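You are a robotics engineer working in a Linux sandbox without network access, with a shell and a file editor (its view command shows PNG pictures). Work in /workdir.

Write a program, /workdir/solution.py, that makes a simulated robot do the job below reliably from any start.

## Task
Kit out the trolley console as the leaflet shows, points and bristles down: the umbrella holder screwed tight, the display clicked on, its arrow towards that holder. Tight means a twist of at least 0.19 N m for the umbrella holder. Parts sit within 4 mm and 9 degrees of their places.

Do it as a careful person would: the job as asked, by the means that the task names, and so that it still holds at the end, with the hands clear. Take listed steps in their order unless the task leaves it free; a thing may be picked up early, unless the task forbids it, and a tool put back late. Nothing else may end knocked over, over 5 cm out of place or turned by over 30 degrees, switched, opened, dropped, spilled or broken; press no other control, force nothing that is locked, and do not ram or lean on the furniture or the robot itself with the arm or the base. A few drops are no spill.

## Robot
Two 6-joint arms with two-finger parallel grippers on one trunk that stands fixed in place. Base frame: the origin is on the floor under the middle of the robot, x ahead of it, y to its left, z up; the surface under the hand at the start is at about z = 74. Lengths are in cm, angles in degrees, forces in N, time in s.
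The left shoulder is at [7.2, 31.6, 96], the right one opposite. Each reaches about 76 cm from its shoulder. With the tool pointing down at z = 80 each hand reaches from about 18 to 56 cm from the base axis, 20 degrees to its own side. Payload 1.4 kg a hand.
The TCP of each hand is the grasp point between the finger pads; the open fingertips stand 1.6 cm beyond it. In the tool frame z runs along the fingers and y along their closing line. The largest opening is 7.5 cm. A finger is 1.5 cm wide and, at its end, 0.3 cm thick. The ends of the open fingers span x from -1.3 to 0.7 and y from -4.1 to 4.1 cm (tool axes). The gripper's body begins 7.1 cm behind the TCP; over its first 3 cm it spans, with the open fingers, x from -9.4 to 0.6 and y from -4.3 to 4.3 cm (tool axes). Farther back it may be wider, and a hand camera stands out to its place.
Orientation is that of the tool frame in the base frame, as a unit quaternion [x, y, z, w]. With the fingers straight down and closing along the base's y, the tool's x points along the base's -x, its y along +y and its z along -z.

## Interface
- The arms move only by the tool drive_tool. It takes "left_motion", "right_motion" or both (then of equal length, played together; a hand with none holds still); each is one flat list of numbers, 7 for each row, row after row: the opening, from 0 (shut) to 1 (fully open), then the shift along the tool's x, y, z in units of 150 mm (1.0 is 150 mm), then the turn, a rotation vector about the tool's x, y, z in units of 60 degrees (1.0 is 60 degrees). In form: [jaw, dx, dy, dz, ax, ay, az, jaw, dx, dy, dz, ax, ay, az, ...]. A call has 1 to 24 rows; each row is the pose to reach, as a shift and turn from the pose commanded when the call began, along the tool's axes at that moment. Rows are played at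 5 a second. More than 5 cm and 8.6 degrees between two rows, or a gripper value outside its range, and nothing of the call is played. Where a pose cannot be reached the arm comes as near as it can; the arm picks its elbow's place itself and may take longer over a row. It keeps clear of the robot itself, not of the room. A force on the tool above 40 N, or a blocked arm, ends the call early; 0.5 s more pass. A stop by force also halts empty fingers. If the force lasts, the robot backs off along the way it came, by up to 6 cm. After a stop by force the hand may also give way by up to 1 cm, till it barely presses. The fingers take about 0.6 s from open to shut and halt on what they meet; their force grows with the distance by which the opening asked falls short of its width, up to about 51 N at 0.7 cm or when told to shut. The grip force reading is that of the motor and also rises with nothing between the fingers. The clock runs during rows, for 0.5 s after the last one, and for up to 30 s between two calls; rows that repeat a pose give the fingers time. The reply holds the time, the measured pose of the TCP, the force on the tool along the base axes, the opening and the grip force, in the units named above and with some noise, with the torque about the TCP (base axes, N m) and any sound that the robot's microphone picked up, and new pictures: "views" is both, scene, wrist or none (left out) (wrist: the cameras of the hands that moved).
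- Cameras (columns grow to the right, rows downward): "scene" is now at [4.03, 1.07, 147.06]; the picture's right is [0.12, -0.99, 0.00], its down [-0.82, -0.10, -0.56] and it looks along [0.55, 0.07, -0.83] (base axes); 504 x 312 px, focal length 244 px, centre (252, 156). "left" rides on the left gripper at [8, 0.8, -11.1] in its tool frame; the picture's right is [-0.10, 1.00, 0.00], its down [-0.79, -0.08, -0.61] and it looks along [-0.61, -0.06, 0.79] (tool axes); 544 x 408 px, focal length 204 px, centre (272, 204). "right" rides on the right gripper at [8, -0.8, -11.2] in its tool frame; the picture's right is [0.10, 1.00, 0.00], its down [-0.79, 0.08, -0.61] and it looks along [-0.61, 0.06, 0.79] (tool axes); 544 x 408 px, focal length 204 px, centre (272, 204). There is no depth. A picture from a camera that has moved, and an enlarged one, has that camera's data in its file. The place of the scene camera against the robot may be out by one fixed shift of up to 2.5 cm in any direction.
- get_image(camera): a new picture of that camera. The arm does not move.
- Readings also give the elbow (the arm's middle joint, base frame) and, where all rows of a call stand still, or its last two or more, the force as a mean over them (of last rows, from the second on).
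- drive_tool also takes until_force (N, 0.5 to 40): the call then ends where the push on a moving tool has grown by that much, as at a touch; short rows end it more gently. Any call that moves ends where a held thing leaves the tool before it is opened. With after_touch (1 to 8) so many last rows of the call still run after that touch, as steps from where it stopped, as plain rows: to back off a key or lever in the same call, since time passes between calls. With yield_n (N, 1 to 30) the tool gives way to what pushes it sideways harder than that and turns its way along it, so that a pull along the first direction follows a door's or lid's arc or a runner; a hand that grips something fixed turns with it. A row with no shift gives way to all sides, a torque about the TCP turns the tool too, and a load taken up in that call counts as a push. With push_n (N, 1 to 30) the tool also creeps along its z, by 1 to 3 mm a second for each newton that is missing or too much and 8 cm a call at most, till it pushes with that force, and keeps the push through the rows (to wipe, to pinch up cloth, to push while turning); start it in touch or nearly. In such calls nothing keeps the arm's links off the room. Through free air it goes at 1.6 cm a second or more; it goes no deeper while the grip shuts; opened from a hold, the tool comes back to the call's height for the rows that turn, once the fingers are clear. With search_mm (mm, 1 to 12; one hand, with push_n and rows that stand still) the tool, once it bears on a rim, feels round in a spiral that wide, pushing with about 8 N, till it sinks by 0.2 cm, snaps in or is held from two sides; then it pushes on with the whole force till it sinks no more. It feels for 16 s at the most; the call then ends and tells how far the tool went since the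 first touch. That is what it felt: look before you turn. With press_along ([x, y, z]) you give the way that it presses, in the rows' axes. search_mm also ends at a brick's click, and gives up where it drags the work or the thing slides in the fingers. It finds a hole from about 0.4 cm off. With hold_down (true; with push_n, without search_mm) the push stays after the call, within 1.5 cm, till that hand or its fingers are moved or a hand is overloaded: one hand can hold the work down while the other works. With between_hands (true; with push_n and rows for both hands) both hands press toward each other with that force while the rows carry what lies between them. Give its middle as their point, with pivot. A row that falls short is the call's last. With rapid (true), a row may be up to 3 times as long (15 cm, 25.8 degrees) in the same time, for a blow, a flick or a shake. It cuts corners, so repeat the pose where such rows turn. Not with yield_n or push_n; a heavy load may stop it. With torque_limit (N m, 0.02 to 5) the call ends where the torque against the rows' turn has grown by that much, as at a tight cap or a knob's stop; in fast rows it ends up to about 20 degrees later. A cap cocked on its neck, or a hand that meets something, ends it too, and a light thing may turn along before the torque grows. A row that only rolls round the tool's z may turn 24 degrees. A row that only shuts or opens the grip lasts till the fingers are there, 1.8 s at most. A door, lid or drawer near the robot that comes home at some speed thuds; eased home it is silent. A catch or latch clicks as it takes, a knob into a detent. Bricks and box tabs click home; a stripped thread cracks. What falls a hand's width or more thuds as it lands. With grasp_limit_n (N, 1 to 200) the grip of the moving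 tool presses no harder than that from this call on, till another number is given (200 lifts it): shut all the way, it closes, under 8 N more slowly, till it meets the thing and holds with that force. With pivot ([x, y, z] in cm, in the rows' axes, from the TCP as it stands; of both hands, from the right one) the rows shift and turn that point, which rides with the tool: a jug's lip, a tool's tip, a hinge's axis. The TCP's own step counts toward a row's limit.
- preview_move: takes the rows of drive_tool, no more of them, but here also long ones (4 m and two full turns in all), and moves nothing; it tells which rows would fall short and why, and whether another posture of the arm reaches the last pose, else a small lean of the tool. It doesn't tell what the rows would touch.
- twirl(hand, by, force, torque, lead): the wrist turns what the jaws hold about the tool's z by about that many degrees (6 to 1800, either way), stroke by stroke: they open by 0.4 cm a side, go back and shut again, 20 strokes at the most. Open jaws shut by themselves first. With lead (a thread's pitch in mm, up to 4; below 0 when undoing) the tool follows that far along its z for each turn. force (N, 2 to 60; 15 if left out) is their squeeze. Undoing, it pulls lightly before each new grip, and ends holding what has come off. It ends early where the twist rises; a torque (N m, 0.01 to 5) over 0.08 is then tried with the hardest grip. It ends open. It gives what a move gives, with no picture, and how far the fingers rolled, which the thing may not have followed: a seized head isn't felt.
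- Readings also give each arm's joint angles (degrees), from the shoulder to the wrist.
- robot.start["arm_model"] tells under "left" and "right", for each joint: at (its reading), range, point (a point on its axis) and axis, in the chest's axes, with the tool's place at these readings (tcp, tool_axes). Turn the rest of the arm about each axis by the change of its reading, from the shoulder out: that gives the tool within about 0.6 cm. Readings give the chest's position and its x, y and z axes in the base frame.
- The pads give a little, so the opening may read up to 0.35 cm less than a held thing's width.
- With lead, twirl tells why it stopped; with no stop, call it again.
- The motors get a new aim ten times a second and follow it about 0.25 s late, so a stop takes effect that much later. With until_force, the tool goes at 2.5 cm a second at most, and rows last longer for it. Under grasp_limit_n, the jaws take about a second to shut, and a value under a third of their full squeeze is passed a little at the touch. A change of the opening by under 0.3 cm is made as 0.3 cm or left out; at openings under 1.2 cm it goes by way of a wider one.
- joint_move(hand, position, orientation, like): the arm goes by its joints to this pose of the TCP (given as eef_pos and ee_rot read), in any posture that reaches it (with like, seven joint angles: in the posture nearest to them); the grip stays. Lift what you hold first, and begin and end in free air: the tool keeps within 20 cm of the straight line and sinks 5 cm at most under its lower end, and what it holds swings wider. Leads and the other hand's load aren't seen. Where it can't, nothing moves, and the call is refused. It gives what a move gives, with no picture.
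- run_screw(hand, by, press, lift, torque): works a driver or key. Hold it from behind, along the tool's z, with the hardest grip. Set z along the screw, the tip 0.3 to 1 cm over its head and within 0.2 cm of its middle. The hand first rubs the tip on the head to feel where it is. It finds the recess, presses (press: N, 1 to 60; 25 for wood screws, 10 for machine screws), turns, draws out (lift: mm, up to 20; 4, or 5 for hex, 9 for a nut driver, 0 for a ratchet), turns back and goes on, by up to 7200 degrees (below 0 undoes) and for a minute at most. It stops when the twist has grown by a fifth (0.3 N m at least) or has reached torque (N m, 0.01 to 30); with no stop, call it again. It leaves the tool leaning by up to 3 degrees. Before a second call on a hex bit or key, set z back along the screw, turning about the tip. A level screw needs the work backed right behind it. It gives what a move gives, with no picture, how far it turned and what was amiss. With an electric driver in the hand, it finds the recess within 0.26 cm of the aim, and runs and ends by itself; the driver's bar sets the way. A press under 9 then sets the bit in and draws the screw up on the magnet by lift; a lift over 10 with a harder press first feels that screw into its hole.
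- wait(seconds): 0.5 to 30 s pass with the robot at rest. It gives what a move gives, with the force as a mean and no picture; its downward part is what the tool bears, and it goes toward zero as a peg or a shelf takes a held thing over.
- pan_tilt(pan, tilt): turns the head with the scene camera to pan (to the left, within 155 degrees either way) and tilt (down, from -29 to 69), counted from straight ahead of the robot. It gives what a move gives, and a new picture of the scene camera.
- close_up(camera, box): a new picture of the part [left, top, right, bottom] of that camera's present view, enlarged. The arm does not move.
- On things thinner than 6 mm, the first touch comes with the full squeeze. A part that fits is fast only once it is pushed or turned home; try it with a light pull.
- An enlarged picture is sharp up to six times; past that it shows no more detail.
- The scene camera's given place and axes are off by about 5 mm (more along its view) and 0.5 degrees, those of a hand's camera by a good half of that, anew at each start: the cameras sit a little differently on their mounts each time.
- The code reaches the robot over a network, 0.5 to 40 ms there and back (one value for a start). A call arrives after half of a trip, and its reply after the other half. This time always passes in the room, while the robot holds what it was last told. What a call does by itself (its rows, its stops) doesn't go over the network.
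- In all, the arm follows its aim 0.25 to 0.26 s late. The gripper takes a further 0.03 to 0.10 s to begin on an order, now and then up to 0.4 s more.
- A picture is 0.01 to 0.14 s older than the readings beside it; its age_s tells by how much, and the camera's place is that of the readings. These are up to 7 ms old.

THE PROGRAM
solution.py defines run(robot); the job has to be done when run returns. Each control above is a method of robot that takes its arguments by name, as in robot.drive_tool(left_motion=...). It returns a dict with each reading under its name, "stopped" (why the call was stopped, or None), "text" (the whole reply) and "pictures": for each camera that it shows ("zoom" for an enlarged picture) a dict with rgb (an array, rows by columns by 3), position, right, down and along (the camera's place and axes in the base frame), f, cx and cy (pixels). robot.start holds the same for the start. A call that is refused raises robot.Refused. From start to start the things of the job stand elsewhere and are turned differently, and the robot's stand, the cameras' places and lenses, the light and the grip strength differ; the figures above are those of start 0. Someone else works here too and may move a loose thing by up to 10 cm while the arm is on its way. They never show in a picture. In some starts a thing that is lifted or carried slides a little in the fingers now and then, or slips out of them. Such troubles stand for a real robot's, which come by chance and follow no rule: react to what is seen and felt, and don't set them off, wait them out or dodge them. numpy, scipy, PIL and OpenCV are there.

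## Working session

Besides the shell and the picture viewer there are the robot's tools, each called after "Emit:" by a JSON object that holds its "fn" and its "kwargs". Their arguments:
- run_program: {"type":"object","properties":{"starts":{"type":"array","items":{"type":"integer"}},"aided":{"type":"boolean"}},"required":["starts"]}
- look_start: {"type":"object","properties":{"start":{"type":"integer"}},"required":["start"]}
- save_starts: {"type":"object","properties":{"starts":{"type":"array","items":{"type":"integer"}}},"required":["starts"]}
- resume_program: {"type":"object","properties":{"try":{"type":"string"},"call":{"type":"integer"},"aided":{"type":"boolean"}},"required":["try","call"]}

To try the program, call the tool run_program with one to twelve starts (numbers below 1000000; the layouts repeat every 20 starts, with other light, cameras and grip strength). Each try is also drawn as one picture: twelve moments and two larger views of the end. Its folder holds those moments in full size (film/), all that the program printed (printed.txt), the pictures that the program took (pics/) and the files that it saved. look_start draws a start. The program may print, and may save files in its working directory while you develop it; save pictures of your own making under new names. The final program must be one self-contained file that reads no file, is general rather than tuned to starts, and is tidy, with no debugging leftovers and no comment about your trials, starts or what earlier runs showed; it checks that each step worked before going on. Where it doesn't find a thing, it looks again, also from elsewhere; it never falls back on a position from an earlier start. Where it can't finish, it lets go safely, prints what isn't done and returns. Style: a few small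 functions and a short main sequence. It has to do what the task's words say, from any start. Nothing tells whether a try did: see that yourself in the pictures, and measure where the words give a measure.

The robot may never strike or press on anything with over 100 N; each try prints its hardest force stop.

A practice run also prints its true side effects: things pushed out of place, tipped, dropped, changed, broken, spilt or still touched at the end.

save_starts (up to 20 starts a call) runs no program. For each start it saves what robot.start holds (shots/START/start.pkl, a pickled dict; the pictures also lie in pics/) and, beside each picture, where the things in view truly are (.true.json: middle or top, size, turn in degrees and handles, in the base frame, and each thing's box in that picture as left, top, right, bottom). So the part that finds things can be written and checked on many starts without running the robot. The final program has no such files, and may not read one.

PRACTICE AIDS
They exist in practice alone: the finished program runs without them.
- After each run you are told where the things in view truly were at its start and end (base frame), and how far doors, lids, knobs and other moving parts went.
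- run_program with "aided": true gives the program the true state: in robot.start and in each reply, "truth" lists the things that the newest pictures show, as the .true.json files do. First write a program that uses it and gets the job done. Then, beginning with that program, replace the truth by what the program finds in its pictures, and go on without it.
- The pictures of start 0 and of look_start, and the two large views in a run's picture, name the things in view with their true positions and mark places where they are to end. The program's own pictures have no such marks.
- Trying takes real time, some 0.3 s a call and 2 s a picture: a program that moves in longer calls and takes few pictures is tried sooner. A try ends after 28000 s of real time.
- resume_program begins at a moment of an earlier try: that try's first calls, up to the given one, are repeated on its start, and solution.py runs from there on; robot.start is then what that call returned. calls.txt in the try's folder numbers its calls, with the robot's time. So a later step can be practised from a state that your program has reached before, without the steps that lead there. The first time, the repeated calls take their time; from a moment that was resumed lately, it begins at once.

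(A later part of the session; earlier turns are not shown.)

```bash
cd /workdir && cp final_v44.py solution.py; cat > rc <<'E'
#!/bin/bash
./lg $1 $2 | grep -E "DROP|FELL|sought|Trouble|home|heading|gripped|set down|RECOV|PUT|FLOOR|TEXT|Error|File|=====|real" | cut -c1-${W:-190}
E
chmod +x rc; ./rc 128 | head -70
```

```text
laser finder heading 180 lean 8.00 merit 127.40 0 3.50
gripped 3.71 59.30
DROP at [41.99 -20.46 85.16] .98
FELL None
===== fallen call 343 clock 524.90
 sought .84 [49.63 -18.94 78.34] [.93 .36 -.02] [.25 .15 .21 .2 .15 .1 .45 .42 .16 .22 .18 .25 .41 .15 .2 .31 .37 .21 .84 .41 .34 .54 .45 .28 .79 .53 .36 .27 .15 .24 .31 .2 .26 .38 .26 .26]
laser finder heading 270 lean 90.00 merit 160.15 0 3.50
home [-. 1. .] 45.00 127.50
gripped 7.13 58.70
 set down [-.08 -.04 .11 -.58 .35 .] [.9 -.9 .]
laser finder heading 90 lean -50.00 merit 189.49 0 3.50
home [. . 1.] -90.00 177.50
gripped 7.13 58.90
 set down [.8 -.07 .14 .16 -1.77 .01] [-2.5 1.5 -1.8]
 sought .88 [47.22 -22.49 81.5] [-.02 .01 1.] [.83 .88 .39 .33 .41 .36 .33 .2 .19 .26 .26 .25 .21 .24 .23 .28 .29 .26 .32 .28 .19 .24 .22 .22 .17 .17 .21 .15 .21 .23 .85 .56 .38 .3 .42 .35]
laser finder heading 0 lean .00 merit -1.00 0 3.50
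laser finder heading 0 lean .00 merit -1.00 0 0
laser finder heading 0 lean .00 merit -1.00 2 0
laser finder heading 0 lean .00 merit -1.00 4 0
laser finder heading 0 lean .00 merit -1.00 6 0
laser finder heading 0 lean .00 merit -1.00 8 0
Trouble: the laser finder is out of reach
laser finder heading 0 lean .00 merit -1.00 0 3.50
laser finder heading 0 lean .00 merit -1.00 0 0
laser finder heading 0 lean .00 merit -1.00 2 0
laser finder heading 0 lean .00 merit -1.00 4 0
laser finder heading 0 lean .00 merit -1.00 6 0
laser finder heading 0 lean .00 merit -1.00 8 0
Trouble: the laser finder is out of reach
laser finder heading 0 lean .00 merit -1.00 0 3.50
laser finder heading 0 lean .00 merit -1.00 0 0
laser finder heading 0 lean .00 merit -1.00 2 0
laser finder heading 0 lean .00 merit -1.00 4 0
laser finder heading 0 lean .00 merit -1.00 6 0
laser finder heading 0 lean .00 merit -1.00 8 0
Trouble: the laser finder is out of reach
laser finder heading 0 lean .00 merit -1.00 0 3.50
laser finder heading 0 lean .00 merit -1.00 0 0
laser finder heading 0 lean .00 merit -1.00 2 0
laser finder heading 0 lean .00 merit -1.00 4 0
laser finder heading 0 lean .00 merit -1.00 6 0
laser finder heading 0 lean .00 merit -1.00 8 0
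Trouble: the laser finder is out of reach
laser finder heading 0 lean 8.00 merit 211.92 0 3.50
home [. -. 1.] -.00 200.00
gripped 3.71 58.90
 set down [-.05 -.13 .03 -.35 .02 .02] [1. .9 -.4]
laser finder heading 180 lean 15.00 merit 126.50 0 3.50
RECOVERED True None [46.27 -22.07 81.42] -66.12
===== up call 538 clock 703.10
laser finder heading 180 lean 15.00 merit 126.50 0 3.50
gripped 3.71 58.70
DROP at [43.52 -21.88 84.49] .99
FELL None
===== fallen call 566 clock 748.50
 sought .86 [51.4 -26.32 78.34] [.88 .47 -.01] [.26 .13 .13 .13 .19 .13 .38 .2 .25 .22 .12 .15 .23 .16 .29 .29 .3 .27 .86 .61 .45 .46 .35 .37 .81 .53 .34 .18 .13 .18 .33 .19 .31 .37 .23 .25]
laser finder heading 270 lean 58.00 merit 166.56 0 3.50
home [-. 1. .] 90.00 127.50
gripped 7.13 59.30
 set down [.05 .04 -.01 .36 .06 .09] [-4.9 -1.9 -.8]
laser finder heading 270 lean 50.00 merit 192.91 0 3.50
home [-. -. 1.] 90.00 177.50
gripped 7.13 58.80
 set down [.04 -.07 .09 -.2 .12 -.31] [2.7 1.3 2.1]
laser finder heading 0 lean .00 merit -1.00 0 3.50
laser finder heading 0 lean .00 merit -1.00 0 0
laser finder heading 0 lean .00 merit -1.00 2 0
laser finder heading 0 lean .00 merit -1.00 4 0
laser finder heading 0 lean .00 merit -1.00 6 0
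laser finder heading 0 lean .00 merit -1.00 8 0
```

```bash
cd /workdir && ls && ls src runs | head -100 && wc -l src/*.py
```

```text
audit.py
audit_tail.py
build.py
cp_.py
dev.py
dr
e1.py
ed.py
ends.py
final_v44.py
fits.pkl
goals.pkl
kept.py
layouts.pkl
lg
mm.py
mont.py
o1.txt
o2.txt
off.py
peek.py
pics
pt
rc
refine.py
runs
selfc.pkl
shots
sl.py
sm
solution.py
src
src_v19
src_v21
src_v25
src_v36
src_v38
src_v40
src_v44
st.py
start0
t1.py
t10.py
t11.py
t12.py
t13.py
t14.py
t15.py
t16.py
t17.py
t18.py
t19.py
t2.py
t20.py
t21.py
t22.py
t23.py
t24.py
t25.py
t26.py
t27.py
t28.py
t29.py
t3.py
t30.py
t31.py
t32.py
t33.py
t34.py
t35.py
t36.py
t37.py
t38.py
t39.py
t4.py
t40.py
t41.py
t42.py
t43.py
t44.py
t45.py
t46.py
t5.py
t6.py
t7.py
t8.py
t9.py
runs:
002_start10
003_start0
003_start12
003_start13
003_start6
004_start13
005_start13
006_start0
006_start1
006_start2
006_start3
006_start4
006_start5
006_start6
006_start7
006_start8
006_start9
007_start7
008_start14
009_start13
010_start17
011_start17
012_start17
013_start11
013_start15
014_start11
015_start17
016_start17
017_start17
018_start17
019_start20
019_start21
019_start23
019_start25
019_start26
019_start31
019_start32
019_start35
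020_start21
021_start22
021_start23
021_start24
021_start27
021_start28
021_start29
021_start30
021_start33
021_start34
021_start35
021_start36
021_start38
022_start23
023_start38
024_start24
024_start25
024_start30
024_start34
025_start40
025_start41
025_start43
025_start44
025_start45
025_start46
025_start47
025_start50
025_start51
025_start52
025_start54
025_start59
026_start43
027_start43
028_start43
029_start43
030_start43
031_start52
032_start52
033_start43
034_start43
035_start52
036_start42
036_start48
036_start49
036_start53
036_start55
036_start56
036_start57
036_start58
036_start63
036_start65
036_start66
036_start72
037_start103
037_start43
037_start49
037_start55
037_start56
037_start75
037_start83
037_start85
   138 src/a_geometry.py
   115 src/b_shapes.py
   161 src/c_kit.py
   180 src/d_vision.py
    67 src/debug.py
   167 src/e_arm.py
    28 src/exp0.py
     9 src/exp1.py
    23 src/exp10.py
    32 src/exp11.py
    25 src/exp2.py
    22 src/exp3.py
    23 src/exp4.py
    24 src/exp5.py
     6 src/exp6.py
    14 src/exp7.py
    20 src/exp8.py
     9 src/exp9.py
   199 src/f_bench.py
   333 src/g_plan.py
   346 src/h_steps.py
    92 src/i_main.py
  2033 total
```

```bash
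cd /workdir && cat rc; ./rc 128 049 | grep -v "merit -1" | cut -c1-220 | tail -90
```

```text
#!/bin/bash
./lg $1 $2 | grep -E "DROP|FELL|sought|Trouble|home|heading|gripped|set down|RECOV|PUT|FLOOR|TEXT|Error|File|=====|real" | cut -c1-${W:-190}
laser finder heading 180 lean 8.00 merit 127.40 0 3.50
gripped 3.71 59.30
DROP at [41.99 -20.46 85.16] .98
FELL None
===== fallen call 343 clock 524.90
 sought .84 [49.63 -18.94 78.34] [.93 .36 -.02] [.25 .15 .21 .2 .15 .1 .45 .42 .16 .22 .18 .25 .41 .15 .2 .31 .37 .21 .84 .41 .34 .54 .45 .28 .79 .53 .36 .27 .15 .24 .31 .2 .26 .38 .26 .26]
laser finder heading 270 lean 90.00 merit 160.15 0 3.50
home [-. 1. .] 45.00 127.50
gripped 7.13 58.70
 set down [-.08 -.04 .11 -.58 .35 .] [.9 -.9 .]
laser finder heading 90 lean -50.00 merit 189.49 0 3.50
home [. . 1.] -90.00 177.50
gripped 7.13 58.90
 set down [.8 -.07 .14 .16 -1.77 .01] [-2.5 1.5 -1.8]
 sought .88 [47.22 -22.49 81.5] [-.02 .01 1.] [.83 .88 .39 .33 .41 .36 .33 .2 .19 .26 .26 .25 .21 .24 .23 .28 .29 .26 .32 .28 .19 .24 .22 .22 .17 .17 .21 .15 .21 .23 .85 .56 .38 .3 .42 .35]
Trouble: the laser finder is out of reach
Trouble: the laser finder is out of reach
Trouble: the laser finder is out of reach
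Trouble: the laser finder is out of reach
laser finder heading 0 lean 8.00 merit 211.92 0 3.50
home [. -. 1.] -.00 200.00
gripped 3.71 58.90
 set down [-.05 -.13 .03 -.35 .02 .02] [1. .9 -.4]
laser finder heading 180 lean 15.00 merit 126.50 0 3.50
RECOVERED True None [46.27 -22.07 81.42] -66.12
===== up call 538 clock 703.10
laser finder heading 180 lean 15.00 merit 126.50 0 3.50
gripped 3.71 58.70
DROP at [43.52 -21.88 84.49] .99
FELL None
===== fallen call 566 clock 748.50
 sought .86 [51.4 -26.32 78.34] [.88 .47 -.01] [.26 .13 .13 .13 .19 .13 .38 .2 .25 .22 .12 .15 .23 .16 .29 .29 .3 .27 .86 .61 .45 .46 .35 .37 .81 .53 .34 .18 .13 .18 .33 .19 .31 .37 .23 .25]
laser finder heading 270 lean 58.00 merit 166.56 0 3.50
home [-. 1. .] 90.00 127.50
gripped 7.13 59.30
 set down [.05 .04 -.01 .36 .06 .09] [-4.9 -1.9 -.8]
laser finder heading 270 lean 50.00 merit 192.91 0 3.50
home [-. -. 1.] 90.00 177.50
gripped 7.13 58.80
 set down [.04 -.07 .09 -.2 .12 -.31] [2.7 1.3 2.1]
Trouble: the laser finder is out of reach
Trouble: the laser finder is out of reach
Trouble: the laser finder is out of reach
Trouble: the laser finder is out of reach
laser finder heading 0 lean 15.00 merit 211.35 0 3.50
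home [. -. 1.] .00 200.00
gripped 3.71 58.80
 set down [.02 .16 .03 .04 .05 .08] [1. -.1 -.3]
laser finder heading 180 lean .00 merit 125.53 0 3.50
RECOVERED True None [46.58 -22.15 81.45] -65.93
===== up call 722 clock 893.00
laser finder heading 180 lean .00 merit 125.53 0 3.50
gripped 3.71 58.60
DROP at [40.2 -16.38 85.53] .97
FELL None
===== fallen call 750 clock 940.10
 sought .55 [39.21 -16.77 5.1] [. . 1.] [.14 .19 .28 .16 .19 .14 .43 .25 .16 .32 .31 .26 .32 .49 .29 .15 .18 .13 .47 .3 .49 .4 .33 .17 .41 .26 .17 .22 .3 .12 .23 .29 .21 .37 .33 .23]
 sought .62 [34.76 -18.56 75.94] [.97 -.25 .] [.17 .23 .19 .19 .13 .2 .15 .37 .27 .24 .2 .12 .24 .4 .45 .13 .2 .22 .62 .19 .16 .25 .33 .23 .38 .27 .18 .16 .2 .14 .22 .3 .17 .18 .18 .25]
Trouble: the laser finder is out of reach
Trouble: the laser finder is out of reach
Trouble: the laser finder is out of reach
Trouble: the laser finder is out of reach
Trouble: the laser finder is out of reach
Trouble: the laser finder is out of reach
Trouble: the laser finder is out of reach
Trouble: the laser finder is out of reach
RECOVERED None None [34.76 -18.56 75.94] 75.27
===== up call 863 clock 940.10
real 687.69 cpu 195.43 pics 394
```

```bash
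cd /workdir && cat src/a_geometry.py src/b_shapes.py src/c_kit.py
```

```text
"""Kit out the golf trolley console in the order of its leaflet.

Each thing is a shape model whose edges are fitted to the pictures. The same fits show where the hands truly are,
so each arm learns how its readings err. The console is first slid to where both arms reach it. Then each part is
taken, measured in the fingers, lowered into its place by feel, and looked at again.
"""
from functools import lru_cache
from itertools import product

import cv2
import numpy as np
from scipy import ndimage
from scipy.linalg import block_diag
from scipy.sparse import csr_matrix
from scipy.sparse.csgraph import dijkstra
from scipy.spatial import ConvexHull, KDTree
from scipy.spatial.transform import Rotation

TABLE = 74.0
GIVE = 0.011  # cm by which a hand gives way to a newton, unseen by the readings
WRIST_GIVE = np.array([0, 0, 0, 5.7, 5.7, 5.7])  # degrees for a N m
TIGHT = 0.45  # N m as read, which includes the wrist's own friction
UP, FLAT = np.array([0.0, 0.0, 1.0]), np.array([1.0, 1.0, 0.0])


# ---------------------------------------------------------------- poses (4 x 4, cm and degrees)

def pose(at=(0, 0, 0), yaw=0.0, pitch=0.0, roll=0.0):
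    """The pose turned about z, then y, then x; any of the arguments may be an array."""
    angles = np.stack(np.broadcast_arrays(yaw, pitch, roll, np.asarray(at)[..., 0])[:3], -1)
    T = np.zeros(angles.shape[:-1] + (4, 4))
    T[..., :3, :3] = Rotation.from_euler("ZYX", angles.reshape(-1, 3), True).as_matrix().reshape(T.shape[:-2] + (3, 3))
    T[..., :3, 3] = at
    T[..., 3, 3] = 1
    return T


inv = np.linalg.inv


def norm(v):
    return np.linalg.norm(v, axis=-1)


def unit(v):
    return v / (norm(v)[..., None] + 1e-12)


def wrap(angle):
    return (angle + 180) % 360 - 180


def carry(T, points):
    """The points (n x 3) in the frame in which T is given."""
    return np.asarray(points) @ np.swapaxes(T[..., :3, :3], -1, -2) + T[..., None, :3, 3]


def shifted(T, by):
    return pose(by) @ T


def yaw_of(T):
    return np.degrees(np.arctan2(T[..., 1, 0], T[..., 0, 0]))


def upright(T, height):
    return pose([T[0, 3], T[1, 3], height], yaw_of(T))


def step(x):
    """The pose for six numbers: a shift and a rotation vector in radians."""
    T = np.eye(4)
    T[:3, :3], T[:3, 3] = Rotation.from_rotvec(x[3:]).as_matrix(), x[:3]
    return T


def step_between(A, B):
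    D = inv(A) @ B
    return np.r_[D[:3, 3], Rotation.from_matrix(D[:3, :3]).as_rotvec()]


def spread(shift, turn):
    """The covariance of a step, from deviations in cm and degrees."""
    return np.diag(np.r_[np.ones(3) * shift, np.radians(np.ones(3) * turn)] ** 2 + 1e-10)


def gap_between(A, B):
    """How far two poses lie apart, in cm and in degrees."""
    x = step_between(A, B)
    return norm(x[:3]), np.degrees(norm(x[3:]))


# ---------------------------------------------------------------- the arms' links

SHOULDER = {"left": np.array([6.0, 30.0, 96.0]), "right": np.array([6.0, -30.0, 96.0])}
SHOULDER_OUT, UPPER_ARM, FOREARM, FOREARM_RISE, WRIST, PALM, PALM_OUT = 2.0, 26.4, 25.22, 13.76, 7.4, 16.65, 4.4
JOINT_RANGE = np.array([[-140, 140], [-40, 118], [24, 175], [-88, 88], [-80, 80], [-118, 118]], float)


def links(side, q):
    """The frames of shoulder, elbow, wrist, palm and tool for six joint angles."""
    q = np.moveaxis(np.asarray(q, float), -1, 0)
    shoulder = pose(SHOULDER[side], q[0]) @ pose([SHOULDER_OUT, 0, 0], pitch=q[1])
    elbow = shoulder @ pose([0, 0, UPPER_ARM], pitch=q[2] - FOREARM_RISE)
    wrist = elbow @ pose([0, 0, FOREARM], pitch=q[3] + FOREARM_RISE)
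    palm = wrist @ pose([0, 0, WRIST], roll=q[4])
    return shoulder, elbow, wrist, palm, palm @ pose(yaw=q[5]) @ pose([PALM_OUT, 0, PALM])


def joints(side, T):
    """The joint angles for tool poses, and how far each pose lies beyond the stretched arm."""
    x, z = T[..., :3, 0], T[..., :3, 2]
    palm = T[..., :3, 3] - PALM * z - PALM_OUT * x - SHOULDER[side]
    out = unit(palm * [1, 1, 0])
    across = np.cross(UP, out)
    dip = np.arctan2((z * out).sum(-1), z[..., 2])
    far = norm(palm[..., :2]) - WRIST * np.sin(dip) - SHOULDER_OUT
    high = palm[..., 2] - WRIST * np.cos(dip)
    stretch = (far ** 2 + high ** 2 - UPPER_ARM ** 2 - FOREARM ** 2) / (2 * UPPER_ARM * FOREARM)
    bend = np.arccos(np.clip(stretch, -1, 1))
    lean = np.arctan2(far, high) - np.arctan2(FOREARM * np.sin(bend), UPPER_ARM + FOREARM * np.cos(bend))
    unrolled = np.cos(dip)[..., None] * out - np.sin(dip)[..., None] * UP
    roll = np.arctan2((np.cross(unrolled, x) * z).sum(-1), (unrolled * x).sum(-1))
    swing = -np.arcsin(np.clip((z * across).sum(-1), -1, 1))
    q = np.stack([np.arctan2(out[..., 1], out[..., 0]), lean, bend, dip - lean - bend, swing, roll], -1)
    return wrap(np.degrees(q) + [0, 0, FOREARM_RISE, -FOREARM_RISE, 0, 0]), np.maximum(stretch - 1, 0)


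def off_trunk(side, T):
    """How far the hand's corners keep from the plate that bears the arms, and from the shoulder."""
    corners = carry(T, [(9.5, 0, -11.5), (-4.4, 0, -20)] + [(x, y, -6.3) for x in (-9.4, 0.6) for y in (-5, 5)])
    off_plate = np.maximum(corners[..., 0] - 17, corners[..., 2] - 91.5)
    return np.minimum(off_plate, norm((corners - SHOULDER[side])[..., :2]) - 9).min(-1)


def tool_pose(at, heading, lean=0.0):
    """Fingers down, the camera on the side opposite to the heading, the tips leaning out along it."""
    return pose(at, heading, 180 - np.asarray(lean))


# ---------------------------------------------------------------- shapes, built from convex solids

def tints(rgb):
    """Brightness and two measures of colour that shading leaves alone."""
    r, g, b = np.moveaxis(np.asarray(rgb, np.float32), -1, 0)
    total = r + g + b + 60
    return np.stack([0.3 * r + 0.59 * g + 0.11 * b + 20, 4 * (r - g) / total, 4 * (g - b) / total], -1)


class Solid:
    """A convex piece in one colour; one without a colour only hides things or is in the way."""

    def __init__(self, points, colour=None):
        hull = ConvexHull(points)
        self.points = hull.points[hull.vertices]
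        self.middle = (self.points.min(0) + self.points.max(0)) / 2
        self.radius = norm(self.points - self.middle).max()
        self.tint = np.full(3, np.nan) if colour is None else tints(colour)
        self.planes, plane_of = np.unique(hull.equations.round(5) + 0.0, axis=0, return_inverse=True)
        ends = np.stack([np.roll(hull.simplices, -1, 1), np.roll(hull.simplices, -2, 1)], -1).reshape(-1, 2)
        sides = np.stack([np.repeat(plane_of, 3), plane_of[hull.neighbors].ravel()], -1)
        ends, sides = hull.points[ends[sides[:, 0] < sides[:, 1]]], sides[sides[:, 0] < sides[:, 1]]
        cuts = np.ceil(norm(ends[:, 1] - ends[:, 0]) / 0.15).astype(int)
        self.edge_sides = np.repeat(sides, cuts, 0)
        self.edge_runs = np.repeat((ends[:, 1] - ends[:, 0]) / cuts[:, None], cuts, 0)
        counts = np.arange(cuts.sum()) - np.repeat(np.cumsum(cuts) - cuts, cuts) + 0.5
        self.edge_points = np.repeat(ends[:, 0], cuts, 0) + counts[:, None] * self.edge_runs

    def outline(self, eye):
        """Points of the outline as seen from the eye, their edges, and the outward directions."""
        facing = self.planes @ np.r_[eye, 1] > 0
        on = facing[self.edge_sides[:, 0]] != facing[self.edge_sides[:, 1]]
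        points, runs = self.edge_points[on], self.edge_runs[on]
        outward = np.cross(points - eye, runs)
        return points, runs, outward * np.sign(outward @ (eye - self.points.mean(0)))[:, None]

    def depth(self, eye, rays):
        """How far unit rays from the eye run before they meet the solid."""
        depth = np.full(len(rays), np.inf)
        near = norm(self.middle - eye) ** 2 - (rays @ (self.middle - eye)) ** 2 < self.radius ** 2
        if near.any():
            slope = rays[near] @ self.planes[:, :3].T + 1e-12
            cut = -(self.planes @ np.r_[eye, 1]) / slope
            enter, leave = np.where(slope < 0, cut, -np.inf).max(1), np.where(slope > 0, cut, np.inf).min(1)
            depth[near] = np.where((enter < leave) & (enter > 0), enter, np.inf)
        return depth

    def distance(self, points, most):
        """Roughly how far points lie outside the solid, counted up to `most`."""
        distance = np.full(len(points), float(most))
        near = ((points > self.points.min(0) - most) & (points < self.points.max(0) + most)).all(1)
        distance[near] = (points[near] @ self.planes[:, :3].T + self.planes[:, 3]).max(1, initial=-np.inf)
        return np.minimum(distance, most)


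def turned(profile, colour=None, at=(0, 0), sides=24):
    """A round solid from (radius, height) pairs."""
    a = np.linspace(0, 2 * np.pi, sides, endpoint=False)
    rings = [np.c_[at[0] + r * np.cos(a), at[1] + r * np.sin(a), z + 0 * a] for r, z in profile]
    return Solid(np.vstack(rings), colour)


def rod(width, low, high, colour=None, at=(0, 0), sides=24):
    return turned([(width / 2, low), (width / 2, high)], colour, at, sides)


def slab(long, wide, low, high, colour=None, at=(0, 0), corner=0.0, bevel=0.0):
    """A box with rounded upright edges and a bevelled top."""
    a = np.radians(np.concatenate([np.linspace(0.1, 89.9, 8) + 90 * k for k in range(4)]))
    way = np.c_[np.cos(a), np.sin(a)]
    rim = at + corner * way + np.sign(way) * (np.array([long, wide]) / 2 - corner)
    levels = (rim, low), (rim, high - bevel), (rim - bevel * way, high)
    return Solid(np.vstack([np.c_[outline, z + 0 * a] for outline, z in levels]), colour)


def disc(width, thick, height, colour):
    """A disc that stands on its rim."""
    return Solid(carry(pose([0, 0, height], roll=90), rod(width, -thick / 2, thick / 2, sides=36).points), colour)


def surface(solids, spacing):
    """Points spread over the corners, edges and faces of solids."""
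    points = [solid.points for solid in solids] + [solid.edge_points for solid in solids]
    for solid in solids:
        spans = tuple(map(slice, solid.points.min(0), solid.points.max(0) + spacing, [spacing] * 3))
        grid = np.mgrid[spans].reshape(3, -1).T
        out = grid @ solid.planes[:, :3].T + solid.planes[:, 3]
        grid = (grid - out.max(1)[:, None] * solid.planes[out.argmax(1), :3])[abs(out.max(1)) < spacing]
        points.append(grid[solid.distance(grid, 1) < 0.01])
    points = np.vstack(points)
    return points[np.unique(np.round(points / spacing), axis=0, return_index=True)[1]]


class Thing:
    """Solids that move together; the pose is kept relative to what the thing stands on or is held by."""

    missing, play = False, spread(0.02 * FLAT, 0.05 * UP)

    def __init__(self, name, solids, local=None, parent=None):
        self.name, self.solids, self.local, self.parent = name, solids, local, parent

    @property
    def pose(self):
        return self.local if self.parent is None else self.parent.pose @ self.local

    @pose.setter
    def pose(self, T):
        self.local = T if self.parent is None else inv(self.parent.pose) @ T

    def attach(self, parent):
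        T = self.pose
        self.parent = parent
        self.pose = T


# ---------------------------------------------------------------- the kit

GREY, DARK, BLACK, WHITE, STEEL = (100, 100, 106), (55, 54, 56), (22, 22, 24), (225, 220, 215), (150, 145, 145)
WOOD, WOOD_SIDE, BARE_WOOD, TABLE_TOP = (170, 120, 80), (105, 72, 42), (215, 175, 125), (175, 155, 118)
ORANGE, YELLOW, GOLD, RED = (245, 115, 50), (235, 210, 50), (215, 165, 35), (185, 35, 30)
PINK, GREEN, BLUE, SCREEN = (215, 50, 95), (35, 100, 55), (45, 80, 165), (200, 205, 160)
DECK, BLOCK_TOP = 3.6, 2.4
TEE_HOLES = [(-5.5 + 2.8 * k, -6.6) for k in range(6)]


def console_solids():
    flat = DECK, DECK + 0.004
    holes = [(1.26, (-5.5, 5.0)), (0.83, (-5.5, 1.2)), (1.67, (7.2, -2.8))] + [(0.6, at) for at in TEE_HOLES]
    slots = [(10.18, 0.35, (1.4, 7.0)), (4.15, 0.5, (-3.8, -3.0)), (4.15, 0.5, (2.2, -3.0)), (1.62, 0.42, (11.2, -6.0)),
             (7.36, 3.95, (1.0, 2.2))]
    return ([slab(27, 17.55, 0.5, DECK - 0.01, DARK, corner=2.2), slab(27, 17.55, DECK - 0.01, DECK, GREY, corner=2.2),
             slab(1.78, 1.78, DECK, DECK + 0.55, ORANGE, (10.4, 0.4), 0.1), rod(0.72, DECK, 4.85, STEEL, (10.6, 5.8))]
            + [rod(4.43, *flat, BLACK, (-10.2, y), 48) for y in (-5.4, 0, 5.4)]
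            + [rod(width, *flat, BLACK, at) for width, at in holes]
            + [slab(long, wide, *flat, BLACK, at) for long, wide, at in slots])


def block_solids():
    return [slab(19, 24, 0, BLOCK_TOP - 0.01, WOOD_SIDE), slab(19, 24, BLOCK_TOP - 0.01, BLOCK_TOP, WOOD)]


def ball(colour):
    return [turned([(2.135 * np.sin(a), 2.135 * (1 - np.cos(a))) for a in np.linspace(0, np.pi, 17)], colour, sides=32)]


def tee(long, colour):
    return [turned([(0.07, 0), (0.275, 0.85), (0.275, long - 0.9)], colour),
            turned([(0.275, long - 0.9), (0.56, long - 0.1), (0.56, long)], colour)]


def chip(colour):
    return [disc(3.98, 0.33, 2.0, colour), disc(2.43, 0.35, 2.0, WHITE)]


def holder():
    return [rod(3.8, 0, 1.6, BLACK, sides=36), turned([(1.7, 1.6), (1.7, 9.4), (1.6, 9.5)], STEEL, sides=36),
            rod(3.0, 9.5, 9.505, BLACK, sides=36)]


def display():
    arrow = Solid([(x, y, z) for x, y in ((-0.67, 0.8), (0.67, 0.8), (0, 1.53)) for z in (1.7, 1.705)], RED)
    return [slab(4.35, 4.35, 0, 1.67, BLACK, corner=0.75, bevel=0.1), slab(3.33, 3.33, 1.67, 1.7, SCREEN), arrow]


def card():
    return [slab(10, 0.18, 0, 11, WHITE), slab(9.96, 0.02, 9.24, 10.93, GREEN, (0, -0.09))]


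def finder():
    return ([slab(7.18, 3.77, 0, 9.66, WHITE, corner=0.7, bevel=0.22), slab(5.37, 0.1, 2.97, 7.72, BLACK, (0, -1.89))]
            + [rod(2.36, 9.66, 10.2, BLACK, (x, 0)) for x in (-1.57, 1.57)])


def pen():
    return [turned([(0.35, 0), (0.62, 0.3), (0.62, 6.28)], WHITE),
            turned([(0.66, 6.28), (0.66, 9.26), (0.58, 9.6)], BLUE)]


def pencil():
    return [turned([(0.06, 0), (0.36, 1.7)], BARE_WOOD), rod(0.73, 1.7, 8.9, GREEN)]


def cleaner():
    return [rod(1.58, 0, 1.35, WHITE), turned([(0.82, 1.35), (0.82, 3.13), (0.68, 4.82)], GOLD),
            turned([(0.68, 4.82), (0.9, 7.9), (0.76, 9.1)], GOLD)]


def fork():
    prongs = [slab(0.5, 0.26, 0, 3.6, STEEL, (x, 0)) for x in (-0.5, 0.5)]
    return [slab(2.14, 0.82, 3.6, 7.6, RED, corner=0.35, bevel=0.4), *prongs]


ANY_WAY, BY_FACES, BY_SIDES, ONE_WAY = range(0, 360, 15), (0, 180), (0, 90, 180, 270), (0,)
FALLS = [(90, 0), (-90, 0), (0, 90), (0, -90), (180, 0)]  # pitch and roll of a box that has fallen over


class Part(Thing):
    """A part: where it waits on its block, where it goes on the console, and how wide and high it is gripped."""

    def __init__(self, name, solids, block, at, place, width, height, headings=ANY_WAY, spins=None, rim=DECK):
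        super().__init__(name, solids, pose(at), block)
        self.block, self.home, self.place = block, pose(at), pose(place)
        self.width, self.height, self.headings, self.spins = width, height, headings, np.array(spins or headings)
        self.rim, self.clips, self.fast, self.tried = rim, name == "display", rim == DECK, []
        self.points = surface(solids, 0.8)
        self.length = max(solid.points[:, 2].max() for solid in solids)
        self.thickness, self.stands = min(width, self.length), at[2] == BLOCK_TOP
        falls = FALLS[:1] * (height > 4) if headings is ANY_WAY else FALLS * self.stands
        self.rests = [self.resting(*turn) for turn in [(0, 0)] * (at[2] > 1) + falls]

    def resting(self, pitch, roll):
        """The pose in which the part, so turned, rests on the ground with its middle over the origin."""
        T = pose(pitch=pitch, roll=roll) @ pose(-self.length / 2 * UP)
        return shifted(T, -min(carry(T, solid.points)[:, 2].min() for solid in self.solids) * UP)

    @property
    def middle(self):
        return carry(self.pose, [self.length / 2 * UP])[0]

    @property
    def lying(self):
        return self.parent is None and self.pose[2, 2] < 0.7

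    @property
    def play(self):
        if self.parent is None:
            return spread(0.3, 4)
        return spread(0.4 * FLAT, 3 * UP) if self.stands else spread(0.06 * FLAT, 2.5)

    @property
    def seated(self):
        off, middle = inv(self.place) @ self.local, [self.length / 2 * UP]
        there = self.parent is not None and self.parent.name == "console" and not self.missing
        return there and self.fast and norm(carry(off, middle) - middle)[0] < 0.35 and off[2, 2] > 0.99


def make_parts(gear, tees):
    """The parts in the order of the leaflet."""
    return [
        Part("umbrella holder", holder(), gear, (5.4, -0.4, 2.4), (10.6, 5.8, DECK), 3.4, 8.0, rim=DECK + 1.25),
        Part("display", display(), gear, (5.5, -7.8, 2.4), (10.4, 0.4, DECK), 4.4, 1.2, BY_SIDES, ONE_WAY, DECK + 0.58),
        Part("orange ball", ball(ORANGE), tees, (0, 7.8, 1.87), (-10.2, 5.4, 2.0), 4.27, 2.3),
        Part("yellow ball", ball(YELLOW), tees, (-6.2, 7.8, 1.87), (-10.2, 0, 2.0), 4.27, 2.3),
        Part("white ball", ball(WHITE), tees, (6.2, 7.8, 1.87), (-10.2, -5.4, 2.0), 4.27, 2.3),
        Part("score card", card(), gear, (3.4, 10.0, 0.4), (1.4, 7.0, 0.8), 0.2, 7.0, BY_FACES, ONE_WAY),
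        Part("laser finder", finder(), gear, (-4.3, 2.8, 2.4), (1.0, 2.2, 0.8), 3.8, 7.5, BY_FACES, ONE_WAY),
        Part("marker pen", pen(), tees, (6.6, -4.5, 0.4), (-5.5, 5.0, 0.8), 1.35, 8.0),
        Part("score pencil", pencil(), tees, (2.2, -4.5, 0.4), (-5.5, 1.2, 0.8), 0.7, 7.8),
        Part("blue chip", chip(BLUE), tees, (-4.5, 1.0, 0.4), (2.2, -3.0, 2.0), 0.33, 3.4, BY_FACES),
        Part("red chip", chip(RED), tees, (4.5, 1.0, 0.4), (-3.8, -3.0, 2.0), 0.33, 3.4, BY_FACES),
        Part("groove cleaner", cleaner(), gear, (-0.5, -8.8, 0.4), (7.2, -2.8, 0.8), 1.8, 8.0),
        Part("pitch fork", fork(), gear, (-5.5, -8.8, 0.4), (11.2, -6.0, 0.8), 0.9, 6.4, BY_FACES),
        Part("short tee 1", tee(5.4, PINK), tees, (-2.2, -9.0, 0.4), (*TEE_HOLES[5], 0.8), 1.1, 4.9),
        Part("short tee 2", tee(5.4, PINK), tees, (-6.6, -4.5, 0.4), (*TEE_HOLES[4], 0.8), 1.1, 4.9),
        Part("long tee 1", tee(7.0, WHITE), tees, (6.6, -9.0, 0.4), (*TEE_HOLES[3], 0.8), 1.1, 6.5),
        Part("long tee 2", tee(7.0, WHITE), tees, (2.2, -9.0, 0.4), (*TEE_HOLES[2], 0.8), 1.1, 6.5),
        Part("long tee 3", tee(7.0, WHITE), tees, (-6.6, -9.0, 0.4), (*TEE_HOLES[1], 0.8), 1.1, 6.5),
        Part("long tee 4", tee(7.0, WHITE), tees, (-2.2, -4.5, 0.4), (*TEE_HOLES[0], 0.8), 1.1, 6.5)]


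@lru_cache
def gripper_solids(opening):
    cuts = [(1.35, -0.6, 0.26), (-0.9, -2.7, 0.59), (-5.25, -6.15, 2.36), (-6.3, -9.4, 2.36)]
    fingers = [Solid([(x, s * (opening / 2 + y), z) for z, back, thick in cuts[k:k + 2]
                      for x in (back, 0.6) for y in (0.03 - 0.04 * z, thick)], DARK if k < 2 else None)
               for s in (-1, 1) for k in range(3)]
    return fingers + [slab(10, 8.6, -9, -6.3, at=(-4.4, 0)), rod(6.5, -20, -9, at=(-4.4, 0), sides=8),
                      slab(11, 3, -13.8, -11.2, at=(4.5, 0))]


@lru_cache
def gripper_points(opening, spacing):
    solids = gripper_solids(opening)
    return np.vstack([surface(solids[:6], spacing) + 0.2 * UP, surface(solids[6:], 2.5 * spacing)])
```

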